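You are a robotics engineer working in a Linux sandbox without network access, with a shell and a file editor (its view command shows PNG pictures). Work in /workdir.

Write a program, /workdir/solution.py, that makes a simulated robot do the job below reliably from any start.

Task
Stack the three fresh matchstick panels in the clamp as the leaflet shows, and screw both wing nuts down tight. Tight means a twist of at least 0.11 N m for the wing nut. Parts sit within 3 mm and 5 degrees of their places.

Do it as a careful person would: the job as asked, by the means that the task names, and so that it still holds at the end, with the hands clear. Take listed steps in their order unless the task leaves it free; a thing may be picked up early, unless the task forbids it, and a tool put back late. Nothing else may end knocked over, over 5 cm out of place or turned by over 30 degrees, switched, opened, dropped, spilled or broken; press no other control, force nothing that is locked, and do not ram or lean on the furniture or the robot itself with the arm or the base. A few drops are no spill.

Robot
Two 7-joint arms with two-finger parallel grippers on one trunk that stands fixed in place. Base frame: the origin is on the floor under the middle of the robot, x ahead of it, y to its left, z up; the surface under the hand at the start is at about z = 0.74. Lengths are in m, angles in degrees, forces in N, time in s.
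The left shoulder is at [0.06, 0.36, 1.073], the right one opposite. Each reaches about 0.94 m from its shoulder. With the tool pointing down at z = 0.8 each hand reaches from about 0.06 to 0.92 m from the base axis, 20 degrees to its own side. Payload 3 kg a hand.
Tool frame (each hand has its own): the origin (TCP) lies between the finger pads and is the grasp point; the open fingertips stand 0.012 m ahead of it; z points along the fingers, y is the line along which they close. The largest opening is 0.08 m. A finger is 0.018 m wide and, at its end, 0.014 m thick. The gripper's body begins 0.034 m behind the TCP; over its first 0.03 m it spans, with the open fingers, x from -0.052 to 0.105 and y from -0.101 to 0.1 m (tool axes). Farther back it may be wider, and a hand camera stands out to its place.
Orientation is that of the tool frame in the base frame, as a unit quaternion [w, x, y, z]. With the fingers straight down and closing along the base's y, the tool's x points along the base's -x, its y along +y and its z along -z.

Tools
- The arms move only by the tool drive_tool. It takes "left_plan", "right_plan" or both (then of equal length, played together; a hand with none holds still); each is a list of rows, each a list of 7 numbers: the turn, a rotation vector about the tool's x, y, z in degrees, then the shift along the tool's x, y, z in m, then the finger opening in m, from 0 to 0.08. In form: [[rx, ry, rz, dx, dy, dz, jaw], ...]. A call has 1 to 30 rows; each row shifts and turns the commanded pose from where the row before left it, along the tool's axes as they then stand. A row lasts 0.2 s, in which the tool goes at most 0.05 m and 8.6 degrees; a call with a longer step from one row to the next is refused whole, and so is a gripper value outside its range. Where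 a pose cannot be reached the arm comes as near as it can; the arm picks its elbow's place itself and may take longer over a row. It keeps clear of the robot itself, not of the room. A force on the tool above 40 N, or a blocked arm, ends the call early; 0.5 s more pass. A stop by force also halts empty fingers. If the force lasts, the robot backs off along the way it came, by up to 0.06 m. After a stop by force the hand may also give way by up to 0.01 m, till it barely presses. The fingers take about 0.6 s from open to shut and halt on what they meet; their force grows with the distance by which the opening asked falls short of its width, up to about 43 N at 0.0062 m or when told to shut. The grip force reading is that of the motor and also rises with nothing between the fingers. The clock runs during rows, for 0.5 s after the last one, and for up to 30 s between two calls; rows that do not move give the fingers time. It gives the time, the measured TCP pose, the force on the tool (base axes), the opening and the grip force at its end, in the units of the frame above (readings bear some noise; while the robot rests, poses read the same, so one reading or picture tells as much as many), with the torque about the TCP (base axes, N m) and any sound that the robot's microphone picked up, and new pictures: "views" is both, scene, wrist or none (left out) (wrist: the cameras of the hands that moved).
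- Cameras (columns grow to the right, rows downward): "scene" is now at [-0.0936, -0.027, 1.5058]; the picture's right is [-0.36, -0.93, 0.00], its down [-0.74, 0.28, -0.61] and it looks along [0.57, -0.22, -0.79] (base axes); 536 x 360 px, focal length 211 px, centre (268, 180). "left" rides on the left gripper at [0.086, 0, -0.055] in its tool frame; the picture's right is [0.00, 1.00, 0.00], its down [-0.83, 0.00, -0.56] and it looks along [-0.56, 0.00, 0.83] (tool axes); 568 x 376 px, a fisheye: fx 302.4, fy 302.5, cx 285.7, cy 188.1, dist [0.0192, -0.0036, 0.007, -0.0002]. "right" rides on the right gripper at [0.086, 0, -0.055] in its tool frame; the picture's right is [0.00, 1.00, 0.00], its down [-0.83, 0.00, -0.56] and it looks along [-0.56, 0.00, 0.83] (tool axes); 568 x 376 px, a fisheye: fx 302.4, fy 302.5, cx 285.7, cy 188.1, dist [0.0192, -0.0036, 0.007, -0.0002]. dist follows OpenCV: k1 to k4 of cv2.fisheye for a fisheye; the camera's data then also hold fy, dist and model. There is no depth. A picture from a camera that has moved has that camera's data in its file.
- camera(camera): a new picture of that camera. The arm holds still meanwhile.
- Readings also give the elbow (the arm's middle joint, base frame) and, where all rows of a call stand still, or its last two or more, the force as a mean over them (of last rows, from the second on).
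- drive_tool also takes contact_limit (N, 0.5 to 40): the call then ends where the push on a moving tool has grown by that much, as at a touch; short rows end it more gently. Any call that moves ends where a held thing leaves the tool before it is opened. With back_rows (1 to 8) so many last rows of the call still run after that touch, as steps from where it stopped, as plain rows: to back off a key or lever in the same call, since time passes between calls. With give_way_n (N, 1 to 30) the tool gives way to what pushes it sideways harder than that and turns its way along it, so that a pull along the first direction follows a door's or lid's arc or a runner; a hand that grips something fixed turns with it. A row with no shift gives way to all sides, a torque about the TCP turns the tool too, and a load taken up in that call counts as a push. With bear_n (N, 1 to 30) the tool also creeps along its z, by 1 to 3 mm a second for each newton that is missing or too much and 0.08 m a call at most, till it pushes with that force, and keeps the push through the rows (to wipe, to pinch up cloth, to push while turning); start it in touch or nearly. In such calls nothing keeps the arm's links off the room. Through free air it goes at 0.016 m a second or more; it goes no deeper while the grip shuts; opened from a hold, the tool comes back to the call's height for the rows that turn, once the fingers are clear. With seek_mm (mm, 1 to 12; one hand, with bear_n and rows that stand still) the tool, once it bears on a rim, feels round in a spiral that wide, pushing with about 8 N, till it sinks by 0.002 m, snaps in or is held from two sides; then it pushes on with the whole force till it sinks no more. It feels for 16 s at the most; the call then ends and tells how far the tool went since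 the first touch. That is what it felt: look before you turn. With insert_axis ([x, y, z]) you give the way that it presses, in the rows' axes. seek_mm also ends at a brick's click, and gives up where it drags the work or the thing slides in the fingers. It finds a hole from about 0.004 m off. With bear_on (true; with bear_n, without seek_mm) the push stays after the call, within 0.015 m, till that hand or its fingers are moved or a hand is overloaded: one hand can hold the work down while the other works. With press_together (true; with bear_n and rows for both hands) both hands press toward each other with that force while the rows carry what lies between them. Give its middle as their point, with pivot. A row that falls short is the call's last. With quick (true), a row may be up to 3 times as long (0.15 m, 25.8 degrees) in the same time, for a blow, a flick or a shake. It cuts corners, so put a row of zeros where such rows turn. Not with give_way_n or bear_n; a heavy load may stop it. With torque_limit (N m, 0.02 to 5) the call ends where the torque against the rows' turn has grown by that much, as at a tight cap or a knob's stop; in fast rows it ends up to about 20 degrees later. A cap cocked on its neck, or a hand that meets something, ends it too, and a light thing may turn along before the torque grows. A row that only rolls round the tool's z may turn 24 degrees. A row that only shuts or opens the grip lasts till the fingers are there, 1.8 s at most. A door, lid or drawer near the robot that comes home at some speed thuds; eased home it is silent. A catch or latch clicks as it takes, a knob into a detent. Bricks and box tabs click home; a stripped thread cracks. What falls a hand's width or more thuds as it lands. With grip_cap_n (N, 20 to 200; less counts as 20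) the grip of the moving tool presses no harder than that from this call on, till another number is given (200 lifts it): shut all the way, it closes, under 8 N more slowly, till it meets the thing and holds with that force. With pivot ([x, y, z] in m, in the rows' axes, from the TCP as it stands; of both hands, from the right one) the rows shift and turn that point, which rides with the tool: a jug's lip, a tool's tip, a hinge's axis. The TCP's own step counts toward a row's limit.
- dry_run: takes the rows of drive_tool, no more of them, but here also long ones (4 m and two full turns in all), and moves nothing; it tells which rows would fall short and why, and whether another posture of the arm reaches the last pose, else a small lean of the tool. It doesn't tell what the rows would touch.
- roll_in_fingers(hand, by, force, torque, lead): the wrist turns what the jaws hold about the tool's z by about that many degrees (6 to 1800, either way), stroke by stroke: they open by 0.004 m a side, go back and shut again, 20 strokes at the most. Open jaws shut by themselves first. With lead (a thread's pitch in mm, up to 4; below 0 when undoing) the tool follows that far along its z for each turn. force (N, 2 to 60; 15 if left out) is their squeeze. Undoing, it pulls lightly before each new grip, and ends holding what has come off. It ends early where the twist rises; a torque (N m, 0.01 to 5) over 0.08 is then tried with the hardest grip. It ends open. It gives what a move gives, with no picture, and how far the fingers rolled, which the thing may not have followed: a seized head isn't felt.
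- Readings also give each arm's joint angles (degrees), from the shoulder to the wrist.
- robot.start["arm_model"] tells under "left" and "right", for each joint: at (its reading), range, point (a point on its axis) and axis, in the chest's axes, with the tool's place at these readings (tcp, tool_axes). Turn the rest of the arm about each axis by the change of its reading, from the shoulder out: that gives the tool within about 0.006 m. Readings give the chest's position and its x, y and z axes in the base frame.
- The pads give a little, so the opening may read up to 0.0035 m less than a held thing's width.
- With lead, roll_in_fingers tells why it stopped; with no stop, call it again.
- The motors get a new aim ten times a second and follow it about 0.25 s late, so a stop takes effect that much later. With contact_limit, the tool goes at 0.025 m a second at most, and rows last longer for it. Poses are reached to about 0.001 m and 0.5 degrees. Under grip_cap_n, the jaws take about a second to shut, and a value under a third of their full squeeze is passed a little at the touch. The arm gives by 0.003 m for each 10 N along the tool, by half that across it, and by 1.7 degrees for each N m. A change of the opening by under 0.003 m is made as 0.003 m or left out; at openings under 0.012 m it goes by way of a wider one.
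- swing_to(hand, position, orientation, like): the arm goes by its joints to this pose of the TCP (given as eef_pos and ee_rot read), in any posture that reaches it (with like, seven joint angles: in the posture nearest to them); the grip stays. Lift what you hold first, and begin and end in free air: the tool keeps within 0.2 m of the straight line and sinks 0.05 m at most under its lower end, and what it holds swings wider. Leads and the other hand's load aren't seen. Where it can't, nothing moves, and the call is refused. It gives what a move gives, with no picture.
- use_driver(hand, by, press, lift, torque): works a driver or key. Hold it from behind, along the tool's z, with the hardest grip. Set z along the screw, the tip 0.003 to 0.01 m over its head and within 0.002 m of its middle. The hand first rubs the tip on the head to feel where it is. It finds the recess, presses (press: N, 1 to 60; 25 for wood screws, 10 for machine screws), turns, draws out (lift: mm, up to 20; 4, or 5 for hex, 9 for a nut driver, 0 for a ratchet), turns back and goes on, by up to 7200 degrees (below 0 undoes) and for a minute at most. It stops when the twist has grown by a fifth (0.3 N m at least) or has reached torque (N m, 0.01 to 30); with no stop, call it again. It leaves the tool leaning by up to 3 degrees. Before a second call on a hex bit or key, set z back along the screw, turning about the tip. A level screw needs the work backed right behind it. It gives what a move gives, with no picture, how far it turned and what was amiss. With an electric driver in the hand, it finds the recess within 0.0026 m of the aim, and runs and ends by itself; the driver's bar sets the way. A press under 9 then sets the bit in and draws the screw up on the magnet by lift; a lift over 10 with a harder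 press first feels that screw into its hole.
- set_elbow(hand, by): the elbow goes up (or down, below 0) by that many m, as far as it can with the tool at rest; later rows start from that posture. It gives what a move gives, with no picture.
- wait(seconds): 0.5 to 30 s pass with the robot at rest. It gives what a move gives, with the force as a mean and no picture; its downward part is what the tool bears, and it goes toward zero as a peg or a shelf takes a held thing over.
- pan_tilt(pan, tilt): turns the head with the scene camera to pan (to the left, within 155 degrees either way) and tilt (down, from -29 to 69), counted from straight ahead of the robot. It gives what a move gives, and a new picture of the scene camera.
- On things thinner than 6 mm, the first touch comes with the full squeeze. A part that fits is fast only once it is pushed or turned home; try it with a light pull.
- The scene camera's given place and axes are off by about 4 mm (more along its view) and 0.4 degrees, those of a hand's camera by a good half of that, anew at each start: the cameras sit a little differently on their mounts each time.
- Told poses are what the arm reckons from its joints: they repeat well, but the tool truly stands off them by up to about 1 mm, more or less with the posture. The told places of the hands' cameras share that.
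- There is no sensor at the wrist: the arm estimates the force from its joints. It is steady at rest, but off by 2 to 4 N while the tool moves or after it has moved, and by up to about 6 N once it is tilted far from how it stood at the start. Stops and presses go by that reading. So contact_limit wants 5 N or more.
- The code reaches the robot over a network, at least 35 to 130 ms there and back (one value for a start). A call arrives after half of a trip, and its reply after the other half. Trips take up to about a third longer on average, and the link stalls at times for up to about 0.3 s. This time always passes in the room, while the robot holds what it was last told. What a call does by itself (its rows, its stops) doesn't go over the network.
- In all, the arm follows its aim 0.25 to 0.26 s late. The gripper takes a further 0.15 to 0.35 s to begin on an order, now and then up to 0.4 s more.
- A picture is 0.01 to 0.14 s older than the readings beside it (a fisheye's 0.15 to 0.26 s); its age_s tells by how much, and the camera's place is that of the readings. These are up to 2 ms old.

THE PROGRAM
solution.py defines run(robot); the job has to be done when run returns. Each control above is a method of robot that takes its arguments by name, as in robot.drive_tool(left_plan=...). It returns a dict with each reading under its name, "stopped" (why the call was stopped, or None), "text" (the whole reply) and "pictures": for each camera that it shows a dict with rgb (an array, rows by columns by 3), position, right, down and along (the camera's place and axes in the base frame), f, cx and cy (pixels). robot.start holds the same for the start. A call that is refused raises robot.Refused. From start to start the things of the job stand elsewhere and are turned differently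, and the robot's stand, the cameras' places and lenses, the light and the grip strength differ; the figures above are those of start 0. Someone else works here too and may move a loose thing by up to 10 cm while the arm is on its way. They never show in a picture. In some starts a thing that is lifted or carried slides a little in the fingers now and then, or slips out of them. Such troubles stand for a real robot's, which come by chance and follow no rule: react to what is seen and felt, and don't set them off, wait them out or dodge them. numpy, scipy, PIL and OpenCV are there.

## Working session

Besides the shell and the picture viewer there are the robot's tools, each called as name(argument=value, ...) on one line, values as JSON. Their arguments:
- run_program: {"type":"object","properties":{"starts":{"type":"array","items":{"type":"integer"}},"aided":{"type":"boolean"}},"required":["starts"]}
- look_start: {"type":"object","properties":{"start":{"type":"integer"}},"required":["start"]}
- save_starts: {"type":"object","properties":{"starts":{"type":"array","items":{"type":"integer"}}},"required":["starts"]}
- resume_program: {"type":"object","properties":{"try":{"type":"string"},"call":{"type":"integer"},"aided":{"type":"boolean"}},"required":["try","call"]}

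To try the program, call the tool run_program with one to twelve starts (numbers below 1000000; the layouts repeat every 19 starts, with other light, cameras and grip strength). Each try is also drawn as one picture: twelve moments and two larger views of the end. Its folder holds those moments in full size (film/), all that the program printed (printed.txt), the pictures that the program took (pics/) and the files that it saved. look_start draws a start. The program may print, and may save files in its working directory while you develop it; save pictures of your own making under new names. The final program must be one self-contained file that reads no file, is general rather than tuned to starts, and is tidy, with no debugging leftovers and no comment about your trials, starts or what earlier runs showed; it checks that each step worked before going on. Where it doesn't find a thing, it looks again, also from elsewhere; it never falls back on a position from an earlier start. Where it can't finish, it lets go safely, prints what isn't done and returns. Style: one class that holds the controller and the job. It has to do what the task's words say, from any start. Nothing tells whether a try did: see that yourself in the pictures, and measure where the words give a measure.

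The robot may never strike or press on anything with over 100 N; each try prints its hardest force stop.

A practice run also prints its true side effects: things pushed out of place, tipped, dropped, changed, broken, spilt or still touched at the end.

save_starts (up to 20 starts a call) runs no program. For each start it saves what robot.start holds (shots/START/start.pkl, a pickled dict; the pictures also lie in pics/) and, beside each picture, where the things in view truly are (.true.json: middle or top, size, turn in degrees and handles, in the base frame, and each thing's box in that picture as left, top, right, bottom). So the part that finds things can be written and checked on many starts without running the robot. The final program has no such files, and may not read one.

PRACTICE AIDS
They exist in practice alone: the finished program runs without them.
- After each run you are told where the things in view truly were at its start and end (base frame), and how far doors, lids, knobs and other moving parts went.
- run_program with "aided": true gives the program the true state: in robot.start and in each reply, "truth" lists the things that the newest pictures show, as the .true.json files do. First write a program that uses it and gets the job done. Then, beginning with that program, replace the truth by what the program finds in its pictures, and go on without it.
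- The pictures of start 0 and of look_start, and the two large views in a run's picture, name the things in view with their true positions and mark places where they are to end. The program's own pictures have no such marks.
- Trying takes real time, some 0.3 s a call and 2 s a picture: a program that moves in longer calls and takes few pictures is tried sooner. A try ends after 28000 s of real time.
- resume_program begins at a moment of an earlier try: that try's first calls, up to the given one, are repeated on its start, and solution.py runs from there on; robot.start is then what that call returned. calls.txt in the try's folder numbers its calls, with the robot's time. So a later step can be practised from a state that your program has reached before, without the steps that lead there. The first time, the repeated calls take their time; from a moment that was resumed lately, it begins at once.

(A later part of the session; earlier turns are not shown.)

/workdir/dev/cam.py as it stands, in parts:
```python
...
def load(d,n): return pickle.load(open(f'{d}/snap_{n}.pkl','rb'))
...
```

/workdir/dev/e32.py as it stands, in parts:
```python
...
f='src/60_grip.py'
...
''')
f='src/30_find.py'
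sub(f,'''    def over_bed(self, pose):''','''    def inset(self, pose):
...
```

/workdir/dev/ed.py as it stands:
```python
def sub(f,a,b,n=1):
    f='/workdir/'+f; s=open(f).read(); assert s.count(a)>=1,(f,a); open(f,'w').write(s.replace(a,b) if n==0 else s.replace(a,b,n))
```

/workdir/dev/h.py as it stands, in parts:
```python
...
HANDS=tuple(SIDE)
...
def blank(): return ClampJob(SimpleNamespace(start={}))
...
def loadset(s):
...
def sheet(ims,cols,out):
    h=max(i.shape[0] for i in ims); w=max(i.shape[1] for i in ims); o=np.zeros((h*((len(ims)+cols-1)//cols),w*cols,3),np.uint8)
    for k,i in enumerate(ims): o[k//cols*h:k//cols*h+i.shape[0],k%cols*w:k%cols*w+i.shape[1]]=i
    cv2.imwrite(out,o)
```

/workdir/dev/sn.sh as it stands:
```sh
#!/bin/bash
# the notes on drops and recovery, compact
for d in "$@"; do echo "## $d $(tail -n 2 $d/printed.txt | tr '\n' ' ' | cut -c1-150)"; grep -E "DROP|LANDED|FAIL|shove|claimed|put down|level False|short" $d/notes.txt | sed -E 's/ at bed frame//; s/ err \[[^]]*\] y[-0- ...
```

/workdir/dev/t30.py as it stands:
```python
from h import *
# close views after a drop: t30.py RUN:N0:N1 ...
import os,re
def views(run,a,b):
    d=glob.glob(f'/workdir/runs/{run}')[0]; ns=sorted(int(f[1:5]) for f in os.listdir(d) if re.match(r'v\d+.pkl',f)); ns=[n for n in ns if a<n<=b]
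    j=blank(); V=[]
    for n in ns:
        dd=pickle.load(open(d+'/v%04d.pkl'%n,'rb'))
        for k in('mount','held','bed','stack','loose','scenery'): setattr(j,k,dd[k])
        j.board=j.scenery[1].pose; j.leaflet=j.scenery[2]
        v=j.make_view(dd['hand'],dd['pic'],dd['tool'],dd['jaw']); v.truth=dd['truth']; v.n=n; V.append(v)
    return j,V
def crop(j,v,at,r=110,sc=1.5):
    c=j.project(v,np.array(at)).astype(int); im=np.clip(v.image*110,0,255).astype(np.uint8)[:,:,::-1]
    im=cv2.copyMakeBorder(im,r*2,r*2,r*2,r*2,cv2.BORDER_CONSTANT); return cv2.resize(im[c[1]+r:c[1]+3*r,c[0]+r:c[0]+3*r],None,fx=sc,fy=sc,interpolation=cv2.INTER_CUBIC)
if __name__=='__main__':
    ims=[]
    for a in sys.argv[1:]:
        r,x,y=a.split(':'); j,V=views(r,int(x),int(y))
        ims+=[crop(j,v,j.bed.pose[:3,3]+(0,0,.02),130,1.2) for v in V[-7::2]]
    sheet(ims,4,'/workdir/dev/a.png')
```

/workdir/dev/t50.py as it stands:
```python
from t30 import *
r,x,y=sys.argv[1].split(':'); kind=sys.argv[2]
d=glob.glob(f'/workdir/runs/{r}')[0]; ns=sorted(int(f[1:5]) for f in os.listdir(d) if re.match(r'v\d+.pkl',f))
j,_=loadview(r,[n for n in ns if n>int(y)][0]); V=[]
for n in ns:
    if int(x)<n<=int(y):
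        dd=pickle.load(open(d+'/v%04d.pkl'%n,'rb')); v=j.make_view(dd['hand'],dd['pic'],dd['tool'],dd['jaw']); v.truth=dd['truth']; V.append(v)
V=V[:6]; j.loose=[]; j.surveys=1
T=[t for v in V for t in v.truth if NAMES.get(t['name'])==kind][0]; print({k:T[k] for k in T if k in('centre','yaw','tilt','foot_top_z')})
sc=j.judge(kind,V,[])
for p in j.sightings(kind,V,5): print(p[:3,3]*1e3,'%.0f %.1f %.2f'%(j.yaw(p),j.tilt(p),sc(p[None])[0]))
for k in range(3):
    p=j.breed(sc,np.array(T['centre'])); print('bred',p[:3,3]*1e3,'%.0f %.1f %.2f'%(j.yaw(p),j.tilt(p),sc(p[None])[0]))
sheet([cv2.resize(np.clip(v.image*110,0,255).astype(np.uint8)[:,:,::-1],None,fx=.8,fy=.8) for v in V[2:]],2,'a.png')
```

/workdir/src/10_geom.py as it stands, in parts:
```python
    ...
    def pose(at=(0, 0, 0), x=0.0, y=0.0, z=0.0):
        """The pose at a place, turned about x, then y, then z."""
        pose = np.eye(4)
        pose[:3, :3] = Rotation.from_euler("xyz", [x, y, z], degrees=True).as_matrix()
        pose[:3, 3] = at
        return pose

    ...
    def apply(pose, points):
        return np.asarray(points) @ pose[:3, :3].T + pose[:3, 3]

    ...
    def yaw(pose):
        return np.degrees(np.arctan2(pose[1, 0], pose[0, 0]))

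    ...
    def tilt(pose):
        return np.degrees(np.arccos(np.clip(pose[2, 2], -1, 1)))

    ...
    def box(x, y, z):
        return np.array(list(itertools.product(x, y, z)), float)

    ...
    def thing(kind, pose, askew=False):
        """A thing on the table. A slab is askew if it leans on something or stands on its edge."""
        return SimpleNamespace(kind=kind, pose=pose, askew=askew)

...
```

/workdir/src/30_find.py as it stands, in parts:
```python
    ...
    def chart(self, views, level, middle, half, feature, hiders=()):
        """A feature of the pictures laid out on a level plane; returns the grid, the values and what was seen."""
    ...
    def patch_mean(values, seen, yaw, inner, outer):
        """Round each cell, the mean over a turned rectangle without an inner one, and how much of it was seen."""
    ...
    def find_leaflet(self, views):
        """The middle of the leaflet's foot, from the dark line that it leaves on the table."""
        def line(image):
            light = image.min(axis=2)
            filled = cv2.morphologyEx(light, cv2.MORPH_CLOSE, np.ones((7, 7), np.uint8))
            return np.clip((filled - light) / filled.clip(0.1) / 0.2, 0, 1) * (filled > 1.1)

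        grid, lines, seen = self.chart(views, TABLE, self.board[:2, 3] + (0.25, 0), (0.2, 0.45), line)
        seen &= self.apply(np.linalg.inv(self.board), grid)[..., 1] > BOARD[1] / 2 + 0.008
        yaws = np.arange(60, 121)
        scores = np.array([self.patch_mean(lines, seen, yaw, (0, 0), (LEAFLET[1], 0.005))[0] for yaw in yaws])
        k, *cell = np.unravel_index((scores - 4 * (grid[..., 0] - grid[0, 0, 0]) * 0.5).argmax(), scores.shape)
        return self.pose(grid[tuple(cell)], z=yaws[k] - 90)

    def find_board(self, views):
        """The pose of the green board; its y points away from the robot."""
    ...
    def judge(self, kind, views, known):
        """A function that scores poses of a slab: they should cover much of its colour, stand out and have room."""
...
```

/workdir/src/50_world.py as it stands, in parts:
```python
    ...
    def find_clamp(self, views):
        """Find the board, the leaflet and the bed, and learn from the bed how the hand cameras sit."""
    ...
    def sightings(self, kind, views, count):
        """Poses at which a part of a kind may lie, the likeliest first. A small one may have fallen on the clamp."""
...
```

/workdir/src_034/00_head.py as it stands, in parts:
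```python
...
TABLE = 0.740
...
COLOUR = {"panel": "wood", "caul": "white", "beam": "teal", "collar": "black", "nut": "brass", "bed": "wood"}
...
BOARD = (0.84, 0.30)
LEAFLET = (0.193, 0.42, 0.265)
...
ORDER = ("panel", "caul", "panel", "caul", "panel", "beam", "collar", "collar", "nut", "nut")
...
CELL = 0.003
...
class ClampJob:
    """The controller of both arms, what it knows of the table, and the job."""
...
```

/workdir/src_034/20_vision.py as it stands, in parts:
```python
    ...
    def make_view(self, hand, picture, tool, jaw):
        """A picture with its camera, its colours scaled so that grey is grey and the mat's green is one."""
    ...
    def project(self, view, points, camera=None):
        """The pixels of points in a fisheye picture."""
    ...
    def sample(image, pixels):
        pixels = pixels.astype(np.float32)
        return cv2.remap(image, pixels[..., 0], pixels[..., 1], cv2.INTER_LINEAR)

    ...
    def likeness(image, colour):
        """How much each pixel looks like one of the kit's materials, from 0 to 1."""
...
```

View /workdir/dev/a.png

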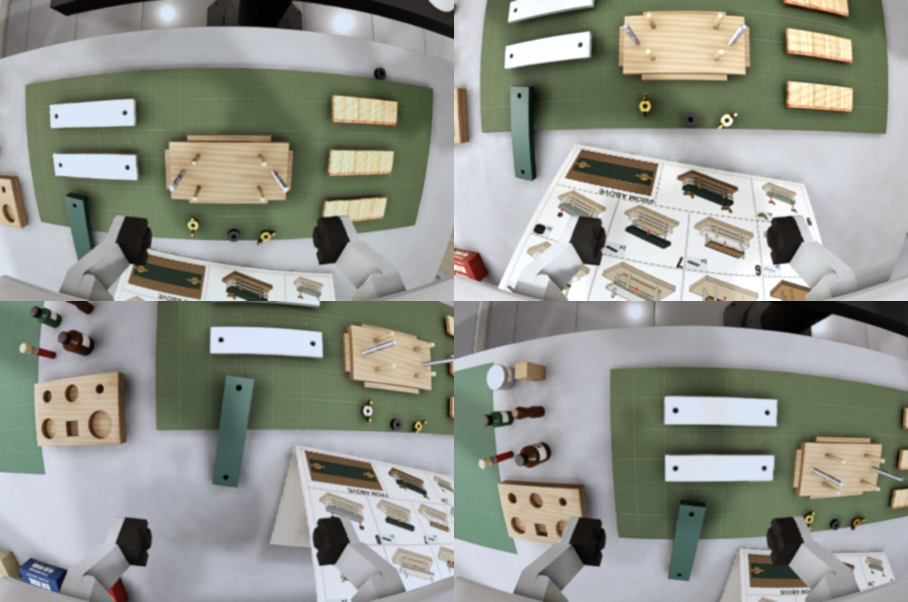

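```bash
cd /workdir/dev; cat > t51.py <<'E'
from h import *
# first survey on data sets: judge score, share and tilt of true and false slab sightings
for s in map(int,sys.argv[1:]):
    j,V,things=loadset(s); S=[v for v in V if v.tag=='survey']
    B={h:[v for v in V if v.hand==h and v.tag=='bed'] for h in HANDS}
    j.look_from=lambda h,p:B[h].pop(0); j.surveys=1
    j.find_clamp(S); out=[]
    for kind in ('beam','caul','panel'):
        m0=ClampJob.measure; L=[]
        def m(k,g,*a):
            r=m0(j,k,g,*a); L.append(r); return r
        j.measure=m; j.sightings(kind,S,ORDER.count(kind)+4); sc=j.judge(kind,S,j.loose); tr=[]; fa=[]
        for p,sh in L:
            d=min(np.linalg.norm((x[1]-p)[:2,3]) for x in things if x[0]==kind)
            (tr if d<0.006 else fa).append((sc(p[None])[0],sh,j.tilt(p),p))
        j.loose+=[j.thing(kind,t[3]) for t in tr]
        out.append('%s T %s F %s'%(kind[0],' '.join('%.0f/%.0f'%(100*a,100*b)+('t%.0f'%c)*int(c>1) for a,b,c,_ in tr),' '.join('%.0f/%.0f'%(100*a,100*b) for a,b,c,_ in sorted(fa,key=lambda t:-t[0]-t[1])[:1])))
    print(s,' | '.join(out),flush=True)
E
(OMP_NUM_THREADS=1 python3 t51.py 0 1 2 3 4 5 6 7 8 9 > o1.txt &  OMP_NUM_THREADS=1 python3 t51.py 10 11 12 13 14 15 16 17 18 > o2.txt; wait); cat o1.txt o2.txt
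cat >> t50.py <<'E'
sheet([cv2.resize(np.clip(j.likeness(v.image,COLOUR[kind])*255,0,255).astype(np.uint8)[:,:,None].repeat(3,2),None,fx=.8,fy=.8) for v in V[2:]],2,'a.png')
v=V[4]; P=j.pose(T['centre'],z=T['yaw']); px=j.project(v,j.apply(P,j.box(np.linspace(-.06,.06,7),[0],[0.009]))); c=j.sample(v.image,px[None])[0]; print(c)
E
OMP_NUM_THREADS=1 python3 t50.py 037_start14:0:34 beam | tail -7
```

```text
0 b T 56/79 F -6/31 | c T 80/93 79/90 F 19/12 | p T 84/89 82/83 75/82 F 12/45
1 b T 69/95t8 F -8/34 | c T 67/90 64/89 F 13/40 | p T 78/98 82/89 70/83 F 13/50
2 b T 70/98 F -12/4 | c T 78/86 77/87 F 17/8 | p T 76/84 77/81 74/89 F 10/48
3 b T 64/90 F 13/8 | c T 69/86 64/95 F 8/41 | p T 64/82 64/91 49/80 F 8/50
4 b T 71/94 F 2/36 | c T 77/97 73/88 F 11/9 | p T 76/87 81/83 69/85 F 12/39
5 b T 64/87 F -0/40 | c T 80/89 78/87 F 20/12 | p T 83/89 86/90 76/80 F 14/47
6 b T 61/85t7 F 45/45 | c T 75/65 76/81 F 24/11 | p T 77/89 82/94 72/93 F 12/49
7 b T 69/97 F -5/32 | c T 78/91 78/92 F 14/45 | p T 81/87 77/86 66/86 F 9/42
8 b T 72/94 F -4/30 | c T 71/95 69/94 F 2/20 | p T 69/68 68/93t2 52/82 F 4/49
9 b T 72/94 F -36/13 | c T 79/92 78/91 F 14/21 | p T 83/88 78/89 69/63 F 11/49
10 b T 68/91 F -2/30 | c T 77/82 78/84 F 16/11 | p T 80/86 78/94 71/84 F 14/46
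11 b T 69/96 F -7/35 | c T 65/90 60/81 F 20/12 | p T 71/86 69/90 55/89 F 9/48
12 b T 76/97 F -4/36 | c T 75/73 75/87 F 10/21 | p T 79/79 79/88 73/88 F 11/40
13 b T 64/84 F -6/32 | c T 75/93 76/92 F 18/47 | p T 81/89 76/94 70/90 F 10/49
14 b T 56/72t8 F -13/6 | c T 63/60 65/74 F 12/17 | p T 74/94 72/99 63/85 F 16/47
15 b T 70/82 F 1/33 | c T 77/90 74/84 F 14/15 | p T 82/90 77/95 65/82 F 14/48
16 b T 70/82 F -5/25 | c T 77/96 76/85 F 14/16 | p T 83/83 79/85 70/77 F 11/43
17 b T 74/93 F -44/42 | c T 75/88 73/88 F 16/12 | p T 79/90 80/86 73/80 F 11/42
[[0.81 1.05 0.99]
 [0.73 0.96 0.91]
 [0.65 0.87 0.83]
 [0.6  0.81 0.77]
 [0.61 0.83 0.79]
 [0.6  0.83 0.79]
 [0.55 0.78 0.73]]Traceback (most recent call last):
  File "/workdir/dev/t51.py", line 4, in <module>
    j,V,things=loadset(s); S=[v for v in V if v.tag=='survey']
               ~~~~~~~^^^
  File "/workdir/dev/h.py", line 11, in loadset
    d=pickle.load(open(f'/workdir/data/{s}.pkl','rb')); j=blank(); V=[]; T={}
                  ~~~~^^^^^^^^^^^^^^^^^^^^^^^^^^^^^^^
FileNotFoundError: [Errno 2] No such file or directory: '/workdir/data/18.pkl'
```

View /workdir/dev/a.png

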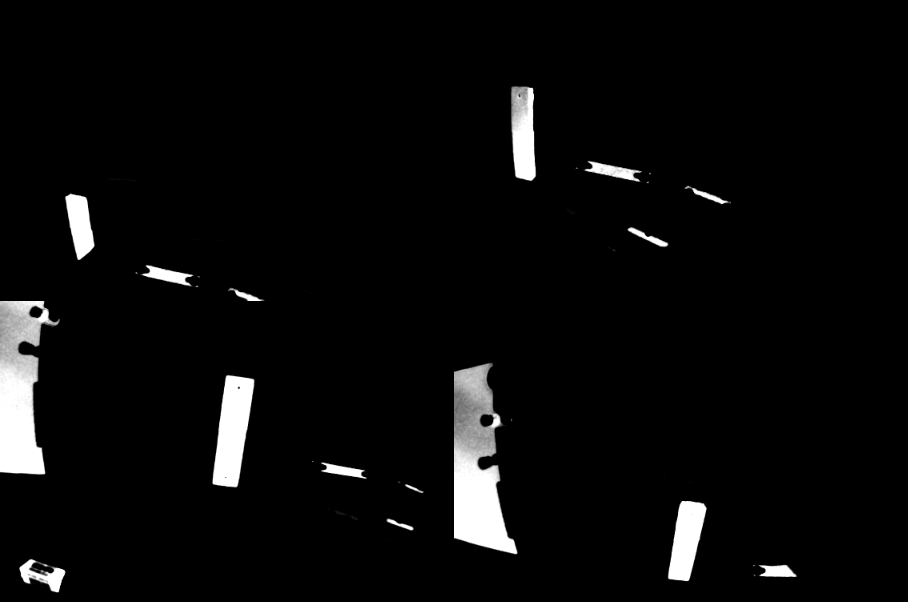

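```bash
cd /workdir/dev; cat > t52.py <<'E'
from t30 import *
for r in sorted(glob.glob('/workdir/runs/03[127]_start*')):
    ns=sorted(int(f[1:5]) for f in os.listdir(r) if re.match(r'v\d+.pkl',f))
    if len(ns)<16: continue
    T=[]
    for n in ns[:12]:
        T+=[t for t in pickle.load(open(r+'/v%04d.pkl'%n,'rb'))['truth'] if 'leaflet' in t['name']]
    d=pickle.load(open(r+'/v%04d.pkl'%ns[14],'rb')); L=d['scenery'][2].pose
    t=T[0]; print(r.split('/')[-1],ClampJob.apply(np.linalg.inv(L),t['centre'])*1e3,'%.1f'%((ClampJob.yaw(L)-t['yaw']+45)%90-45),t['size'] if r.endswith('14') else '')
E
python3 t52.py
```

```text
031_start18 [ 96.52  -3.93 133.  ] 0.0 
031_start2 [ 99.2   -5.25 133.  ] 0.0 
031_start5 [ 96.61  -2.84 133.  ] 0.0 
031_start6 [ 97.5    5.93 133.  ] 0.0 
031_start7 [ 95.07  -3.3  133.  ] 0.0 
031_start9 [ 97.63   0.72 133.  ] 1.0 
032_start10 [ 98.04  -4.78 133.  ] 0.0 
032_start11 [ 97.59  13.78 133.  ] 0.0 
032_start12 [ 99.5 -10.2 133. ] 0.0 
032_start13 [ 98.48  -4.   133.  ] 1.0 
032_start14 [ 97.32 132.29 133.  ] 0.0 [0.42, 0.193, 0.265]
032_start15 [ 99.15  -8.44 133.  ] 0.0 
032_start16 [ 93.99  -1.64 133.  ] 0.0 
032_start17 [ 98.24  -7.16 133.  ] 0.0 
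032_start8 [ 98.8   -2.34 133.  ] 0.0 
037_start0 [ 96.08   6.12 133.  ] 1.0 
037_start11 [ 97.91  10.79 133.  ] 0.0 
037_start14 [ 97.6  127.84 133.  ] 0.0 [0.42, 0.193, 0.265]
037_start17 [ 98.03  -4.17 133.  ] 0.0 
037_start2 [ 98.8   -0.55 133.  ] -1.0 
037_start3 [ 96.84  -8.13 133.  ] 0.0 
037_start5 [ 95.83  -6.1  133.  ] 0.0 
037_start8 [ 98.8   -2.34 133.  ] 0.0 
```

```bash
cd /workdir/dev; cat > t53.py <<'E'
from h import *
ims=[]
for s in map(int,sys.argv[1:]):
    j,V,things=loadset(s); S=[v for v in V if v.tag=='survey']; j.board=j.find_board(S)
    def line(image):
        light = image.min(axis=2)
        filled = cv2.morphologyEx(light, cv2.MORPH_CLOSE, np.ones((7, 7), np.uint8))
        return np.clip((filled - light) / filled.clip(0.1) / 0.2, 0, 1) * (filled > 1.1)
    grid,l,seen=j.chart(S,TABLE,j.board[:2,3]+(0.25,0),(0.2,0.45),line)
    rgb=np.dstack([j.chart(S,TABLE,j.board[:2,3]+(0.25,0),(0.2,0.45),lambda im:im[...,k])[1] for k in (2,1,0)])
    a=np.clip(rgb*90,0,255).astype(np.uint8); b=(l*255).astype(np.uint8)[...,None].repeat(3,2)
    b[j.apply(np.linalg.inv(j.board), grid)[..., 1] < BOARD[1] / 2 + 0.008,0]=120
    L=j.find_leaflet(S)
    for p in j.apply(L,[(0,-.21,0),(0,.21,0)]):
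        c=tuple(((p[:2]-grid[0,0,:2])/CELL)[::-1].round().astype(int)); cv2.circle(b,c,2,(0,0,255),-1)
    ims+=[cv2.resize(x,None,fx=1.7,fy=1.7) for x in (a,b)]
sheet(ims,2,'a.png')
E
OMP_NUM_THREADS=1 python3 t53.py 14 11 12 6
```

```text
(no output)
```

View /workdir/dev/a.png

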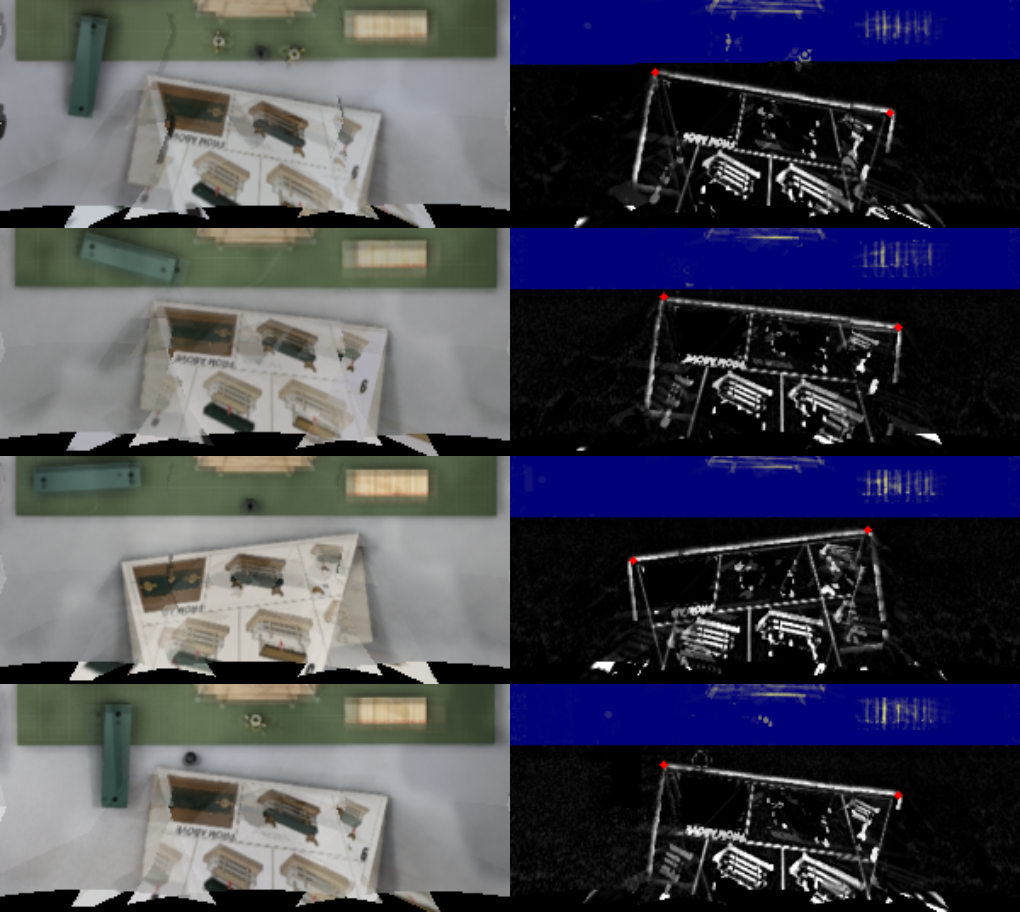

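```bash
cd /workdir/dev; cat ed.py; cat > e1.py <<'E'
from ed import sub
sub('30_find.py','''        seen &= self.apply(np.linalg.inv(self.board), grid)[..., 1] > BOARD[1] / 2 + 0.008
        yaws = np.arange(60, 121)
        scores = np.array([self.patch_mean(lines, seen, yaw, (0, 0), (LEAFLET[1], 0.005))[0] for yaw in yaws])
        k, *cell = np.unravel_index((scores - 4 * (grid[..., 0] - grid[0, 0, 0]) * 0.5).argmax(), scores.shape)
        return self.pose(grid[tuple(cell)], z=yaws[k] - 90)
''','''        lines *= self.apply(np.linalg.inv(self.board), grid)[..., 1] > BOARD[1] / 2 + 0.006
        yaws = np.arange(-30, 31)
        scores = np.array([self.patch_mean(lines, seen, yaw, (0, 0), (0.005, LEAFLET[1]))[0]
                           - 2 * (grid - self.board[:3, 3]) @ self.pose(z=yaw)[:3, 0] for yaw in yaws])
        k, *cell = np.unravel_index(scores.argmax(), scores.shape)
        return self.pose(grid[tuple(cell)], z=yaws[k])
''')
sub('30_find.py','''from the dark line that it leaves on the table."""''','''from the nearest long dark line behind the board."""''')
E
python3 e1.py
cat > t54.py <<'E'
from t30 import *
out=[]
for r in sorted(glob.glob('/workdir/runs/0[23][0-9]_start*'))[int(sys.argv[1])::2]:
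    ns=sorted(int(f[1:5]) for f in os.listdir(r) if re.match(r'v\d+.pkl',f))
    if len(ns)<16 or ns[0]>8: continue
    j=blank(); V=[]; T=[]
    for n in ns[:6]:
        dd=pickle.load(open(r+'/v%04d.pkl'%n,'rb')); V.append(j.make_view(dd['hand'],dd['pic'],dd['tool'],dd['jaw'])); T+=[t for t in dd['truth'] if 'leaflet' in t['name']]
    if not T: continue
    j.board=j.find_board(V); L=j.find_leaflet(V); t=T[0]; e=ClampJob.apply(np.linalg.inv(L),t['centre'])*1e3
    out.append('%s %.0f,%.0f,%.0f'%(r.split('start')[-1],e[0]-96.5,e[1],(ClampJob.yaw(L)-t['yaw']+45)%90-45))
print('; '.join(out))
E
(OMP_NUM_THREADS=1 python3 t54.py 0 > o1.txt &  OMP_NUM_THREADS=1 python3 t54.py 1 > o2.txt; wait); cat o1.txt o2.txt
```

```text
def sub(f,a,b,n=1):
    f='/workdir/'+f; s=open(f).read(); assert s.count(a)>=1,(f,a); open(f,'w').write(s.replace(a,b) if n==0 else s.replace(a,b,n))
4 -1,-5,0; 0 -0,3,1; 4 -2,1,0; 2 3,-5,0; 6 1,6,0; 9 1,1,1; 11 1,14,0; 13 2,-4,1; 15 3,-8,0; 17 2,-7,0; 0 0,-9,1; 10 3,9,0; 14 1,-6,0; 3 1,-14,0; 6 1,3,0; 8 2,-5,0; 0 0,-9,1; 5 0,-9,0; 8 2,-2,0; 0 -0,6,1; 14 1,128,0; 2 2,-1,-1; 5 -1,-6,0
3 0,-11,0; 3 0,-11,0; 1 1,-10,0; 9 1,-11,1; 18 0,-4,0; 5 0,-3,0; 7 -1,-3,0; 10 2,-5,0; 12 3,-10,0; 14 1,132,0; 16 -3,-2,0; 8 2,-2,0; 1 1,-6,-1; 11 1,2,0; 2 3,-4,-1; 4 -2,1,0; 7 -1,-0,0; 9 1,-1,1; 2 3,-5,0; 8 2,-5,0; 11 1,11,0; 17 2,-4,0; 3 0,-8,0; 8 2,-2,0Traceback (most recent call last):
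  File "/workdir/dev/e1.py", line 2, in <module>
    sub('30_find.py','''        seen &= self.apply(np.linalg.inv(self.board), grid)[..., 1] > BOARD[1] / 2 + 0.008
    ~~~^^^^^^^^^^^^^^^^^^^^^^^^^^^^^^^^^^^^^^^^^^^^^^^^^^^^^^^^^^^^^^^^^^^^^^^^^^^^^^^^^^^^^^^^^^^^^^^^^^^^^^^^^^^
            yaws = np.arange(60, 121)
            ^^^^^^^^^^^^^^^^^^^^^^^^^
    ...<8 lines>...
            return self.pose(grid[tuple(cell)], z=yaws[k])
            ^^^^^^^^^^^^^^^^^^^^^^^^^^^^^^^^^^^^^^^^^^^^^^
    ''')
    ^^^^
  File "/workdir/dev/ed.py", line 2, in sub
    f='/workdir/'+f; s=open(f).read(); assert s.count(a)>=1,(f,a); open(f,'w').write(s.replace(a,b) if n==0 else s.replace(a,b,n))
                       ~~~~^^^
FileNotFoundError: [Errno 2] No such file or directory: '/workdir/30_find.py'
```

```bash
cd /workdir/dev; sed -i "s#sub('30_find#sub('src/30_find#" e1.py; python3 e1.py; (OMP_NUM_THREADS=1 python3 t54.py 0 > o1.txt &  OMP_NUM_THREADS=1 python3 t54.py 1 > o2.txt; wait); cat o1.txt o2.txt; cd ../runs; for n in 2 8; do ../dev/sn.sh 037_start$n | cut -c1-1100; done
```

```text
4 393,334,34; 0 345,244,24; 4 393,334,34; 2 352,277,38; 6 363,271,37; 9 385,330,41; 11 348,284,36; 13 352,273,31; 15 348,296,26; 17 334,251,34; 0 344,245,24; 10 368,274,36; 14 348,257,40; 3 366,333,32; 6 363,271,37; 8 333,236,24; 0 344,244,24; 5 361,266,43; 8 333,236,24; 0 344,244,24; 14 348,257,40; 2 352,277,38; 5 361,266,43
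3 366,333,32; 3 366,333,32; 1 358,274,26; 9 386,330,41; 18 364,287,25; 5 362,265,43; 7 369,322,25; 10 368,275,36; 12 340,249,23; 14 349,258,40; 16 332,255,29; 8 333,236,24; 1 358,274,26; 11 349,284,36; 2 352,277,38; 4 393,334,34; 7 369,322,25; 9 385,329,41; 2 352,277,38; 8 333,236,24; 11 348,284,36; 17 334,251,34; 3 366,333,32; 8 333,236,24
## 037_start2 Stopped: too many setbacks. Not done: putting on a panel, putting on a caul, putting on a panel, putting on a caul, putting on a panel, putting on a b

[51] DROP panel [-11 23 118]; L [[-14,-2,21] t90 y-103 e235]; ss 44 at 825; ss 36 at 825; ss 35 at 825; ss 43 at 825; ss 53 at 835; ss 43 at 825; pd panel tt 0; L [[-13,-2,21] t90 y-103 e222]; FAIL the panel isnt where it was; L [[-13,-2,21] t90 y-103 e222]; FAIL the panel isnt where it was; L [[-13,-2,21] t90 y-103 e223]; ss 43 at 826; ss 43 at 825; ss 42 at 825; ss 43 at 825; ss 42 at 825; ss 43 at 825; pd panel tt 0; L [[-12,-2,21] t90 y-103 e224]; FAIL the panel isnt where it was; L [[-12,-2,21] t90 y-103 e225]; FAIL the panel isnt where it was; L [[-12,-2,21] t90 y-103 e225]; FAIL the panel isnt where it was; L [[-12,-2,21] t90 y-103 e224]; FAIL the panel isnt where it was; L [[-12,-2,21] t90 y-103 e224]; FAIL the panel isnt where it was; L [[-12,-2,21] t90 y-103 e225]; FAIL the panel isnt where it was; L [[-12,-2,21] t90 y-103 e224]; FAIL the panel isnt where it was; 
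## 037_start8 Stopped: too many setbacks. Not done: putting on a caul, putting on a panel, putting on a beam, putting on a collar, putting on a collar, putting on a

[49] DROP panel [-34 43 124]; L [[-36,77,-10] t11 y-93 e1]; shove panel (-37 76 y-3) -> (-93 79 y-3) 8 calls; L [[-53,87,-14] t0 y-87 e1]; shove panel (-54 86 y3) -> (-102 83 y3) 10 calls; L [[-103,85,-14] t0 y-86 e1]; 
[200] DROP caul [ 28 -70. 87]; L [[33,-83,0] t8 y-89 e1]; pd caul tt 0; 
[345] DROP caul [ 28. 55 125]; L [[26,90,-13] t0 y-85 e1]; pd caul tt 0; ss 45 at 851; ss 46 at 852; ss 52 at 858; ss 43 at 849; ss 42 at 848; ss 41 at 847; ss 37 at 843; pd caul tt 0; L [[4,18,20] t0 y-103 e261]; FAIL the clamps bed isnt where it was; pd caul tt 0; L [[4,18,20] t0 y-103 e260]; ss 38 at 843; ss 38 at 842; ss 38 at 843; ss 38 at 842; ss 37 at 842; pd caul tt 0; L [[3,17,20] t0 y-102 e258]; FAIL the clamps bed isnt where it was; pd caul tt 0; L [[3,17,20] t0 y-102 e257]; ss 38 at 844; ss 38 at 843; ss 37 at 843; ss 38 at 843; ss 37 at 843; ss 37 at 842; ss 37 at 843; pd caul tt 0; L [[4,15,20] t0 y-101 e255]; ss 37 at 843; ss 38 at 843; ss 37 at 843; ss 38 at 843; ss 37 at 843; pd caul tt 0; L [[3,16,20] t0 y-101 e255]; ss 37 at 844; ss 38 at 844; ss 37 at 844; pd caul tt 0; L [[3,16,20] t0 y-100 e253]; ss 38 at 844; ss 37 at 844; ss 38 at 844; ss 37 at 844; ss 38 at 844; ss 37 at 844; pd caul tt 0; L [[3,15,20] t0 y-100 e251]; ss 38 at 843; ss 37 at 843; ss 38 at 843; ss 37 at 843; ss 38 at 843; ss 37 at 843; ss 38 at 843; ss 37 at 843; pd caul tt 0; L [[3,14,20] t0 y
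```

```bash
cd /workdir/dev; cat > e1.py <<'E'
from ed import sub
sub('src/30_find.py','''        scores = np.array([self.patch_mean(lines, seen, yaw, (0, 0), (0.005, LEAFLET[1]))[0]
                           - 2 * (grid - self.board[:3, 3]) @ self.pose(z=yaw)[:3, 0] for yaw in yaws])
        k, *cell = np.unravel_index(scores.argmax(), scores.shape)
        return self.pose(grid[tuple(cell)], z=yaws[k])
''','''        scores = np.array([self.patch_mean(lines, seen, yaw, (0, 0), (0.005, LEAFLET[1]))[0] for yaw in yaws])
        k, *cell = np.unravel_index((scores - 2 * grid[..., 0]).argmax(), scores.shape)
        on_line = np.abs((grid - grid[tuple(cell)]) @ self.pose(z=yaws[k])[:3, 0]) < 0.004
        return self.pose(grid[on_line][scores[k][on_line].argmax()], z=yaws[k])
''')
E
python3 e1.py; (OMP_NUM_THREADS=1 python3 t54.py 0 > o1.txt &  OMP_NUM_THREADS=1 python3 t54.py 1 > o2.txt; wait); cat o1.txt o2.txt
```

```text
4 -1,-5,0; 0 -0,3,1; 4 -2,1,0; 2 3,-5,0; 6 1,-15,0; 9 1,-15,1; 11 1,-10,0; 13 -1,-7,1; 15 3,-8,0; 17 2,-7,0; 0 0,-9,1; 10 3,-15,0; 14 1,-6,0; 3 1,-14,0; 6 1,-18,0; 8 2,-5,0; 0 0,-9,1; 5 0,-9,0; 8 2,-2,0; 0 -0,6,1; 14 1,-9,0; 2 2,-1,-1; 5 -1,-6,0
3 0,-11,0; 3 0,-11,0; 1 1,-10,0; 9 1,-11,1; 18 0,-4,0; 5 0,-3,0; 7 -1,-3,0; 10 2,-5,0; 12 3,-10,0; 14 1,-12,1; 16 -3,-2,0; 8 2,-2,0; 1 1,-6,-1; 11 1,2,0; 2 3,-4,-1; 4 -2,1,0; 7 -1,-0,0; 9 1,-16,1; 2 3,-5,0; 8 2,-5,0; 11 1,11,0; 17 2,-4,0; 3 0,-8,0; 8 2,-2,0
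```

```bash
cd /workdir/runs; grep -n -E "^\[(3[3-9][0-9]|4[0-9][0-9])\]" 037_start8/notes.txt | cut -c1-260 | head -40; sed -n 1,22p 037_start2/notes.txt | cut -c1-330
```

```text
44:[334] examined r caul (395 -310 767) y90.3 t0 err [0.2 0.8 0. ] y0.3 truetilt 0 score 0.82
45:[335] grip r cost 0.0 w42 open64 pitch0 lean0 twist39 z775.5
46:[345] DROP caul at bed frame [ 28.   55.6 125.8]
47:[345]  held [ 0.1  0.3 -0.2] [0 0 0] 0.91 e[-0.6  0.8  0. ] bed [0. 0. 0.] 0.00 0.76
48:[376] stock bea(574 -309 761 y90 t0), cau(579 -96 757 y95 t0), pan(473 165 766 y-90 t0), nut(386 -34 762 y131 t0), nut(434 60 762 y119 t0), col(613 16 758 y-1 t0), col(327 -119 758 y45 t0)
49:[376] LANDED caul ['[26, 90, -13] t0 y-85.0 e1']
50:[380] examined r caul (579 -96 757) y94.8 t0 err [-0.6  1.   0. ] y-0.2 truetilt 0 score 1.00
51:[381] grip r cost 10.3 w42 open52 pitch0 lean0 twist29 z769.3
52:[392] put down caul (394 -309 767) y89.7 t0 err [0.3 1.7 0. ] y-0.3 truetilt 0
53:[397] examined r caul (394 -310 767) y90.1 t0 err [-0.3  1.3  0. ] y0.1 truetilt 0 score 0.82
54:[398] grip r cost 0.0 w42 open64 pitch0 lean0 twist39 z775.5
55:[408]  held [ 0.1  0.8 -0.4] [0 0 0] 0.92 e[-0.3  0.9 -0.6] held [-0.1 -0.   0.6] [0 0 0] 0.81 e[-1.4  1.1 -0.2] bed [-0.  1.  0.] -0.38 0.63
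56:[414] sink short 45.0 at 851.8
57:[419]  held [-0.1  0.1 -1.9] [ 0 -7  0] 0.89 e[-1.2  1.2  0.2] held [-0.5 -0.4 -0.4] [0 0 0] 0.92 e[-0.4  0.3 -0.8] bed [-3.3  1.1  0. ] 1.58 0.57
58:[427] sink short 46.9 at 852.9
59:[430] sink short 52.7 at 858.7
60:[433] sink short 43.1 at 849.1
61:[440] sink short 42.6 at 848.6
62:[445] sink short 41.8 at 847.8
63:[450]  held [ 0.7  0.1 -1.1] [ 0 -7  0] 0.98 e[-1.3  0.6 -0. ] held [ 0.1 -0.2  0.1] [0 0 0] 0.99 e[-0.7  0.8  0.5] bed [ 0.5 -1.9  0. ] -0.68 0.40
64:[453] sink short 37.8 at 843.9
65:[457] sink short 37.4 at 843.5
66:[461] sink short 37.3 at 843.4
67:[470] sink short 37.3 at 843.4
68:[477] sink short 37.2 at 843.3
69:[482] sink short 37.2 at 843.3
70:[489] put down caul (394 -309 767) y90.2 t0 err [-0.7  0.7  0. ] y0.2 truetilt 0
[0] stages [0, 2, 4, 5, 6, 8, 9]
[0] == putting on a panel t 0.0 real 0
[34] stock bea(660 -303 761 y99 t0), cau(584 -310 767 y90 t0), cau(494 -310 767 y90 t0), pan(663 168 766 y-90 t0), pan(484 167 766 y-90 t0), pan(574 167 766 y-90 t0), nut(439 133 762 y86 t0), nut(675 -98 762 y29 t0), col(644 266 758 y50 t0), col(687 56 758 y51 t0)
[38] examined l panel (575 167 766) y-89.7 t0 err [ 1.   2.3 -0.2] y0.3 truetilt 0 score 0.94
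[39] grip l cost 0.5 w42 open64 pitch0 lean0 twist-25 z775.5
[49]  held [-0.6  0.5 -0.4] [0 0 0] 0.67 e[ 0.5  1.  -0.3] held [-0.   0.4 -0.6] [0 0 0] 0.66 e[ 1.   1.6 -1.4] bed [-0.2  0.2  0. ] -0.17 0.84
[51] DROP panel at bed frame [-11.5  23.6 118.9]
[80] stock bea(660 -303 761 y99 t0), cau(494 -310 767 y90 t0), cau(584 -310 767 y90 t0), pan(664 167 766 y-90 t0), pan(484 166 766 y-90 t0), nut(675 -98 762 y30 t0), nut(438 132 762 y86 t0), col(687 54 758 y96 t0), col(644 265 758 y50 t0)
[80] LANDED panel ['[-14, -2, 21] t90 y-103.0 e235']
[87] examined l panel (484 168 766) y-89.0 t0 err [-0.2  2.9 -0.2] y1.0 truetilt 0 score 0.60
[88] grip l cost 2.0 w42 open64 pitch0 lean0 twist-20 z775.5
[100]  held [-1.   0.8 -0.1] [1 0 0] 0.65 e[ 1.5  1.1 -0.6] held [ 0.  -0.3 -0.1] [-1  0  0] 0.70 e[ 1.5  1.4 -0.7] bed [ 1.4 -0.7  0. ] 0.30 0.67
[107] sink short 44.1 at 825.8
[112]  held [-0.2  0.1 -0.5] [0 0 0] 0.64 e[ 1.6  2.  -0.5] held [0.1 0.1 0.3] [-1  0  0] 0.69 e[ 2.   1.6 -0. ] bed [-0.7  0.5  0. ] 0.03 0.74
[119] sink short 36.0 at 825.7
[122] sink short 36.1 at 825.8
[125] sink short 36.1 at 825.8
[130] sink short 35.8 at 825.5
[133] sink short 35.7 at 825.4
[138]  held [-0.  -0.  -0.3] [0 0 0] 0.65 e[ 1.6  1.1 -0.4] held [-0.2  0.4 -0. ] [0 0 0] 0.66 e[ 1.8  1.6 -1.3] bed [-0.5  0.4  0. ] -0.24 0.74
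[142] sink short 43.4 at 825.7
[146] sink short 43.2 at 825.5
```

```bash
cd /workdir/runs; awk '$1>=408 && $1<=453' 037_start8/log.txt | grep -E "^[0-9]+ [lr] " | cut -c1-190 | sed "s/'//g"; cd ../dev; cat > t55.py <<'E'
from t30 import *
r=sys.argv[1]; ims=[]
for n in map(int,sys.argv[2:]):
    j,V=views(r,n-4,n); v=V[-1]; ims.append(crop(j,v,j.bed.pose[:3,3]+(0,0,.02),150,1.1)); cv2.putText(ims[-1],str(v.n),(5,20),0,.6,(0,0,255),2)
    print(v.n,[(t['name'][-5:],t['centre'],t['yaw'],t['tilt']) for t in v.truth if 'bed' in t['name'] ])
sheet(ims,3,'a.png')
E
python3 t55.py 037_start8 408 419 450 520 522 524
```

```text
409 r 5 {} [0.4899, -0.0815, 0.898] F [0.3, 0.5, -1.0] T [-0.13, -0.1, -0.14] w 0.0413 j [ -3  12  35 -48] 955.9  
410 r 11 {contact_limit: 8} [0.4899, -0.0814, 0.8726] F [1.3, 0.8, -1.5] T [-0.11, -0.13, -0.08] w 0.0413 j [ -1  16  33 -46] 958.7  
411 r 1 {} [0.4899, -0.0813, 0.8724] F [1.3, 1.3, -0.9] T [-0.17, -0.12, 0.0] w 0.0413 j [ -2  16  33 -46] 959.4  
412 r 1 {} [0.4914, -0.0823, 0.8733] F [1.6, 0.3, -1.5] T [-0.07, -0.19, -0.14] w 0.0413 j [ -2  16  33 -46] 960.2  
413 r 1 {} [0.4902, -0.0814, 0.8734] F [1.3, 1.3, -2.1] T [-0.06, -0.16, -0.09] w 0.0413 j [ -2  16  33 -46] 961.0  
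414 r 20 {contact_limit: 8} [0.4896, -0.0811, 0.8518] F [1.8, 1.0, -2.1] T [-0.17, 0.08, -0.07] w 0.0413 j [  0  19  31 -44] 963.4 stopped in row 9 (right hand): the force on the tool chan
415 r 5 {contact_limit: 8} [0.4902, -0.0813, 0.8731] F [0.2, 0.7, -3.2] T [0.0, -0.18, 0.11] w 0.0413 j [ -2  16  33 -46] 964.9  
416 r 5 {} [0.5595, -0.1108, 0.9048] F [0.7, 0.5, -3.5] T [0.06, -0.13, 0.14] w 0.0413 j [ -5  18  32 -53] 966.5  
418 r 7 {} [0.418, -0.1091, 0.9045] F [0.0, 0.7, -1.2] T [0.04, -0.19, -0.23] w 0.0413 j [ -3  -2  39 -55] 968.9  
420 r 5 {} [0.4881, -0.0795, 0.8981] F [1.7, 0.1, -2.5] T [0.04, 0.1, 0.01] w 0.0413 j [ -1  13  35 -43] 970.9  
421 r 12 {contact_limit: 8} [0.4871, -0.0795, 0.8722] F [0.6, -1.3, -2.9] T [0.19, -0.06, -0.02] w 0.0413 j [  0  17  33 -40] 973.9  
422 r 1 {} [0.4872, -0.0806, 0.8718] F [1.6, -0.2, -3.0] T [0.02, 0.05, -0.1] w 0.0413 j [  1  17  33 -39] 974.6  
423 r 1 {} [0.4873, -0.0805, 0.8718] F [1.1, 0.1, -2.6] T [-0.03, 0.06, -0.1] w 0.0413 j [  1  17  33 -39] 975.4  
424 r 1 {} [0.4865, -0.0801, 0.8724] F [0.2, -0.3, -2.0] T [0.02, -0.06, -0.01] w 0.0413 j [  1  17  33 -39] 976.1  
425 r 1 {} [0.4865, -0.0802, 0.8721] F [0.2, -0.8, -2.0] T [0.11, -0.12, -0.04] w 0.0413 j [  1  17  33 -38] 976.9  
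426 r 1 {} [0.4867, -0.0802, 0.872] F [0.2, -0.8, -2.3] T [0.06, -0.03, 0.02] w 0.0413 j [  1  17  33 -39] 977.7  
427 r 19 {contact_limit: 8} [0.4881, -0.0807, 0.8529] F [3.3, -1.6, -5.0] T [0.04, 0.03, -0.08] w 0.0413 j [  2  20  31 -37] 980.0 stopped in row 9 (right hand): the force on the tool chan
428 r 4 {contact_limit: 8} [0.4873, -0.0797, 0.8732] F [2.0, 0.9, -5.9] T [-0.25, 0.16, -0.1] w 0.0413 j [  1  17  33 -40] 981.4  
429 r 1 {} [0.4883, -0.0802, 0.8726] F [0.8, 1.2, -5.6] T [-0.41, 0.01, -0.14] w 0.0413 j [  1  17  33 -39] 982.1  
430 r 20 {contact_limit: 8} [0.4884, -0.0803, 0.8587] F [0.4, -2.0, -5.6] T [-0.02, -0.31, 0.09] w 0.0413 j [  2  19  32 -38] 984.3 stopped in row 8 (right hand): the force on the tool cha
431 r 3 {contact_limit: 8} [0.4881, -0.0799, 0.8715] F [-0.3, -0.8, -7.1] T [0.1, -0.11, -0.23] w 0.0413 j [  1  17  33 -39] 985.4  
432 r 1 {} [0.4857, -0.0799, 0.8718] F [-0.6, -0.6, -6.2] T [-0.01, -0.12, -0.18] w 0.0413 j [  1  17  33 -39] 986.3  
433 r 19 {contact_limit: 8} [0.4864, -0.0798, 0.8491] F [1.4, -0.9, -2.7] T [0.14, -0.08, 0.03] w 0.0413 j [  2  20  31 -37] 988.7 stopped in row 9 (right hand): the force on the tool chan
434 r 5 {contact_limit: 8} [0.4862, -0.08, 0.8725] F [0.4, 0.0, -2.4] T [0.03, -0.03, -0.09] w 0.0413 j [  1  17  32 -39] 990.3  
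435 r 1 {} [0.4863, -0.0795, 0.8722] F [0.8, -1.6, -2.7] T [0.12, -0.02, -0.09] w 0.0413 j [  1  17  33 -39] 991.0  
436 r 1 {} [0.4874, -0.0785, 0.8721] F [0.2, -0.8, -2.8] T [0.06, -0.15, -0.1] w 0.0413 j [  1  17  33 -40] 991.9  
437 r 1 {} [0.4873, -0.0785, 0.872] F [-0.3, -0.4, -3.3] T [0.12, -0.2, -0.02] w 0.0413 j [  1  17  32 -39] 992.6  
438 r 1 {} [0.4861, -0.079, 0.8717] F [0.8, 1.6, -2.9] T [0.05, -0.13, 0.13] w 0.0413 j [  1  17  33 -39] 993.4  
439 r 1 {} [0.4872, -0.0793, 0.8724] F [1.8, 2.2, -3.7] T [-0.08, -0.22, 0.11] w 0.0413 j [  1  17  33 -39] 994.2  
440 r 20 {contact_limit: 8} [0.4871, -0.0791, 0.8486] F [0.1, -1.1, -4.0] T [0.02, -0.17, 0.02] w 0.0413 j [  3  20  31 -37] 996.6 stopped in row 10 (right hand): the force on the tool cha
441 r 5 {contact_limit: 8} [0.4868, -0.0794, 0.8726] F [-0.6, -0.4, -1.3] T [0.01, -0.17, -0.01] w 0.0413 j [  2  17  32 -39] 998.2  
442 r 1 {} [0.4867, -0.0799, 0.8726] F [-0.4, 1.0, -1.5] T [0.03, -0.12, 0.01] w 0.0413 j [  1  17  32 -40] 999.0  
443 r 1 {} [0.4875, -0.0821, 0.8712] F [0.9, 1.3, -1.9] T [0.06, -0.05, -0.08] w 0.0413 j [  1  17  32 -40] 999.8  
444 r 1 {} [0.4874, -0.0813, 0.8723] F [1.1, -1.2, -3.4] T [-0.21, -0.17, -0.09] w 0.0413 j [  1  17  32 -40] 1000.6  
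445 r 20 {contact_limit: 8} [0.4874, -0.0811, 0.8478] F [-0.2, -1.1, -2.0] T [0.13, -0.23, -0.06] w 0.0413 j [  3  20  30 -37] 1003.1 stopped in row 10 (right hand): the force on the tool 
446 r 5 {contact_limit: 8} [0.487, -0.0815, 0.8721] F [0.8, -1.0, -1.7] T [-0.08, 0.01, -0.12] w 0.0413 j [  1  17  32 -40] 1004.6  
447 r 5 {} [0.557, -0.1076, 0.9045] F [1.8, -1.0, -2.2] T [0.05, 0.03, 0.01] w 0.0413 j [ -5  18  32 -54] 1006.2  
449 r 7 {} [0.4168, -0.1101, 0.9061] F [1.0, -0.3, -2.6] T [-0.03, 0.04, 0.1] w 0.0413 j [ -4  -2  40 -58] 1008.6  
451 r 5 {} [0.4874, -0.0805, 0.8978] F [-0.9, 0.0, -1.7] T [-0.1, -0.31, 0.1] w 0.0413 j [  0  16  36 -36] 1010.5  
452 r 11 {contact_limit: 8} [0.4871, -0.0807, 0.8723] F [0.2, -0.3, -1.6] T [-0.24, -0.08, 0.04] w 0.0413 j [  2  19  34 -33] 1013.3  
453 r 20 {contact_limit: 8} [0.4877, -0.0808, 0.8439] F [0.5, -0.8, -0.9] T [0.01, -0.13, 0.11] w 0.0413 j [  3  23  32 -30] 1016.0 stopped in row 11 (right hand): the force on the tool ch
408 [('p bed', [0.489, -0.07, 0.803], -90.0, 0)]
419 [('p bed', [0.489, -0.07, 0.803], -90.0, 0)]
450 [('p bed', [0.504, -0.073, 0.811], -103.0, 0)]
518 [('p bed', [0.504, -0.073, 0.811], -103.0, 0)]
521 [('p bed', [0.504, -0.073, 0.811], -103.0, 0)]
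523 [('p bed', [0.504, -0.073, 0.811], -103.0, 0)]
```

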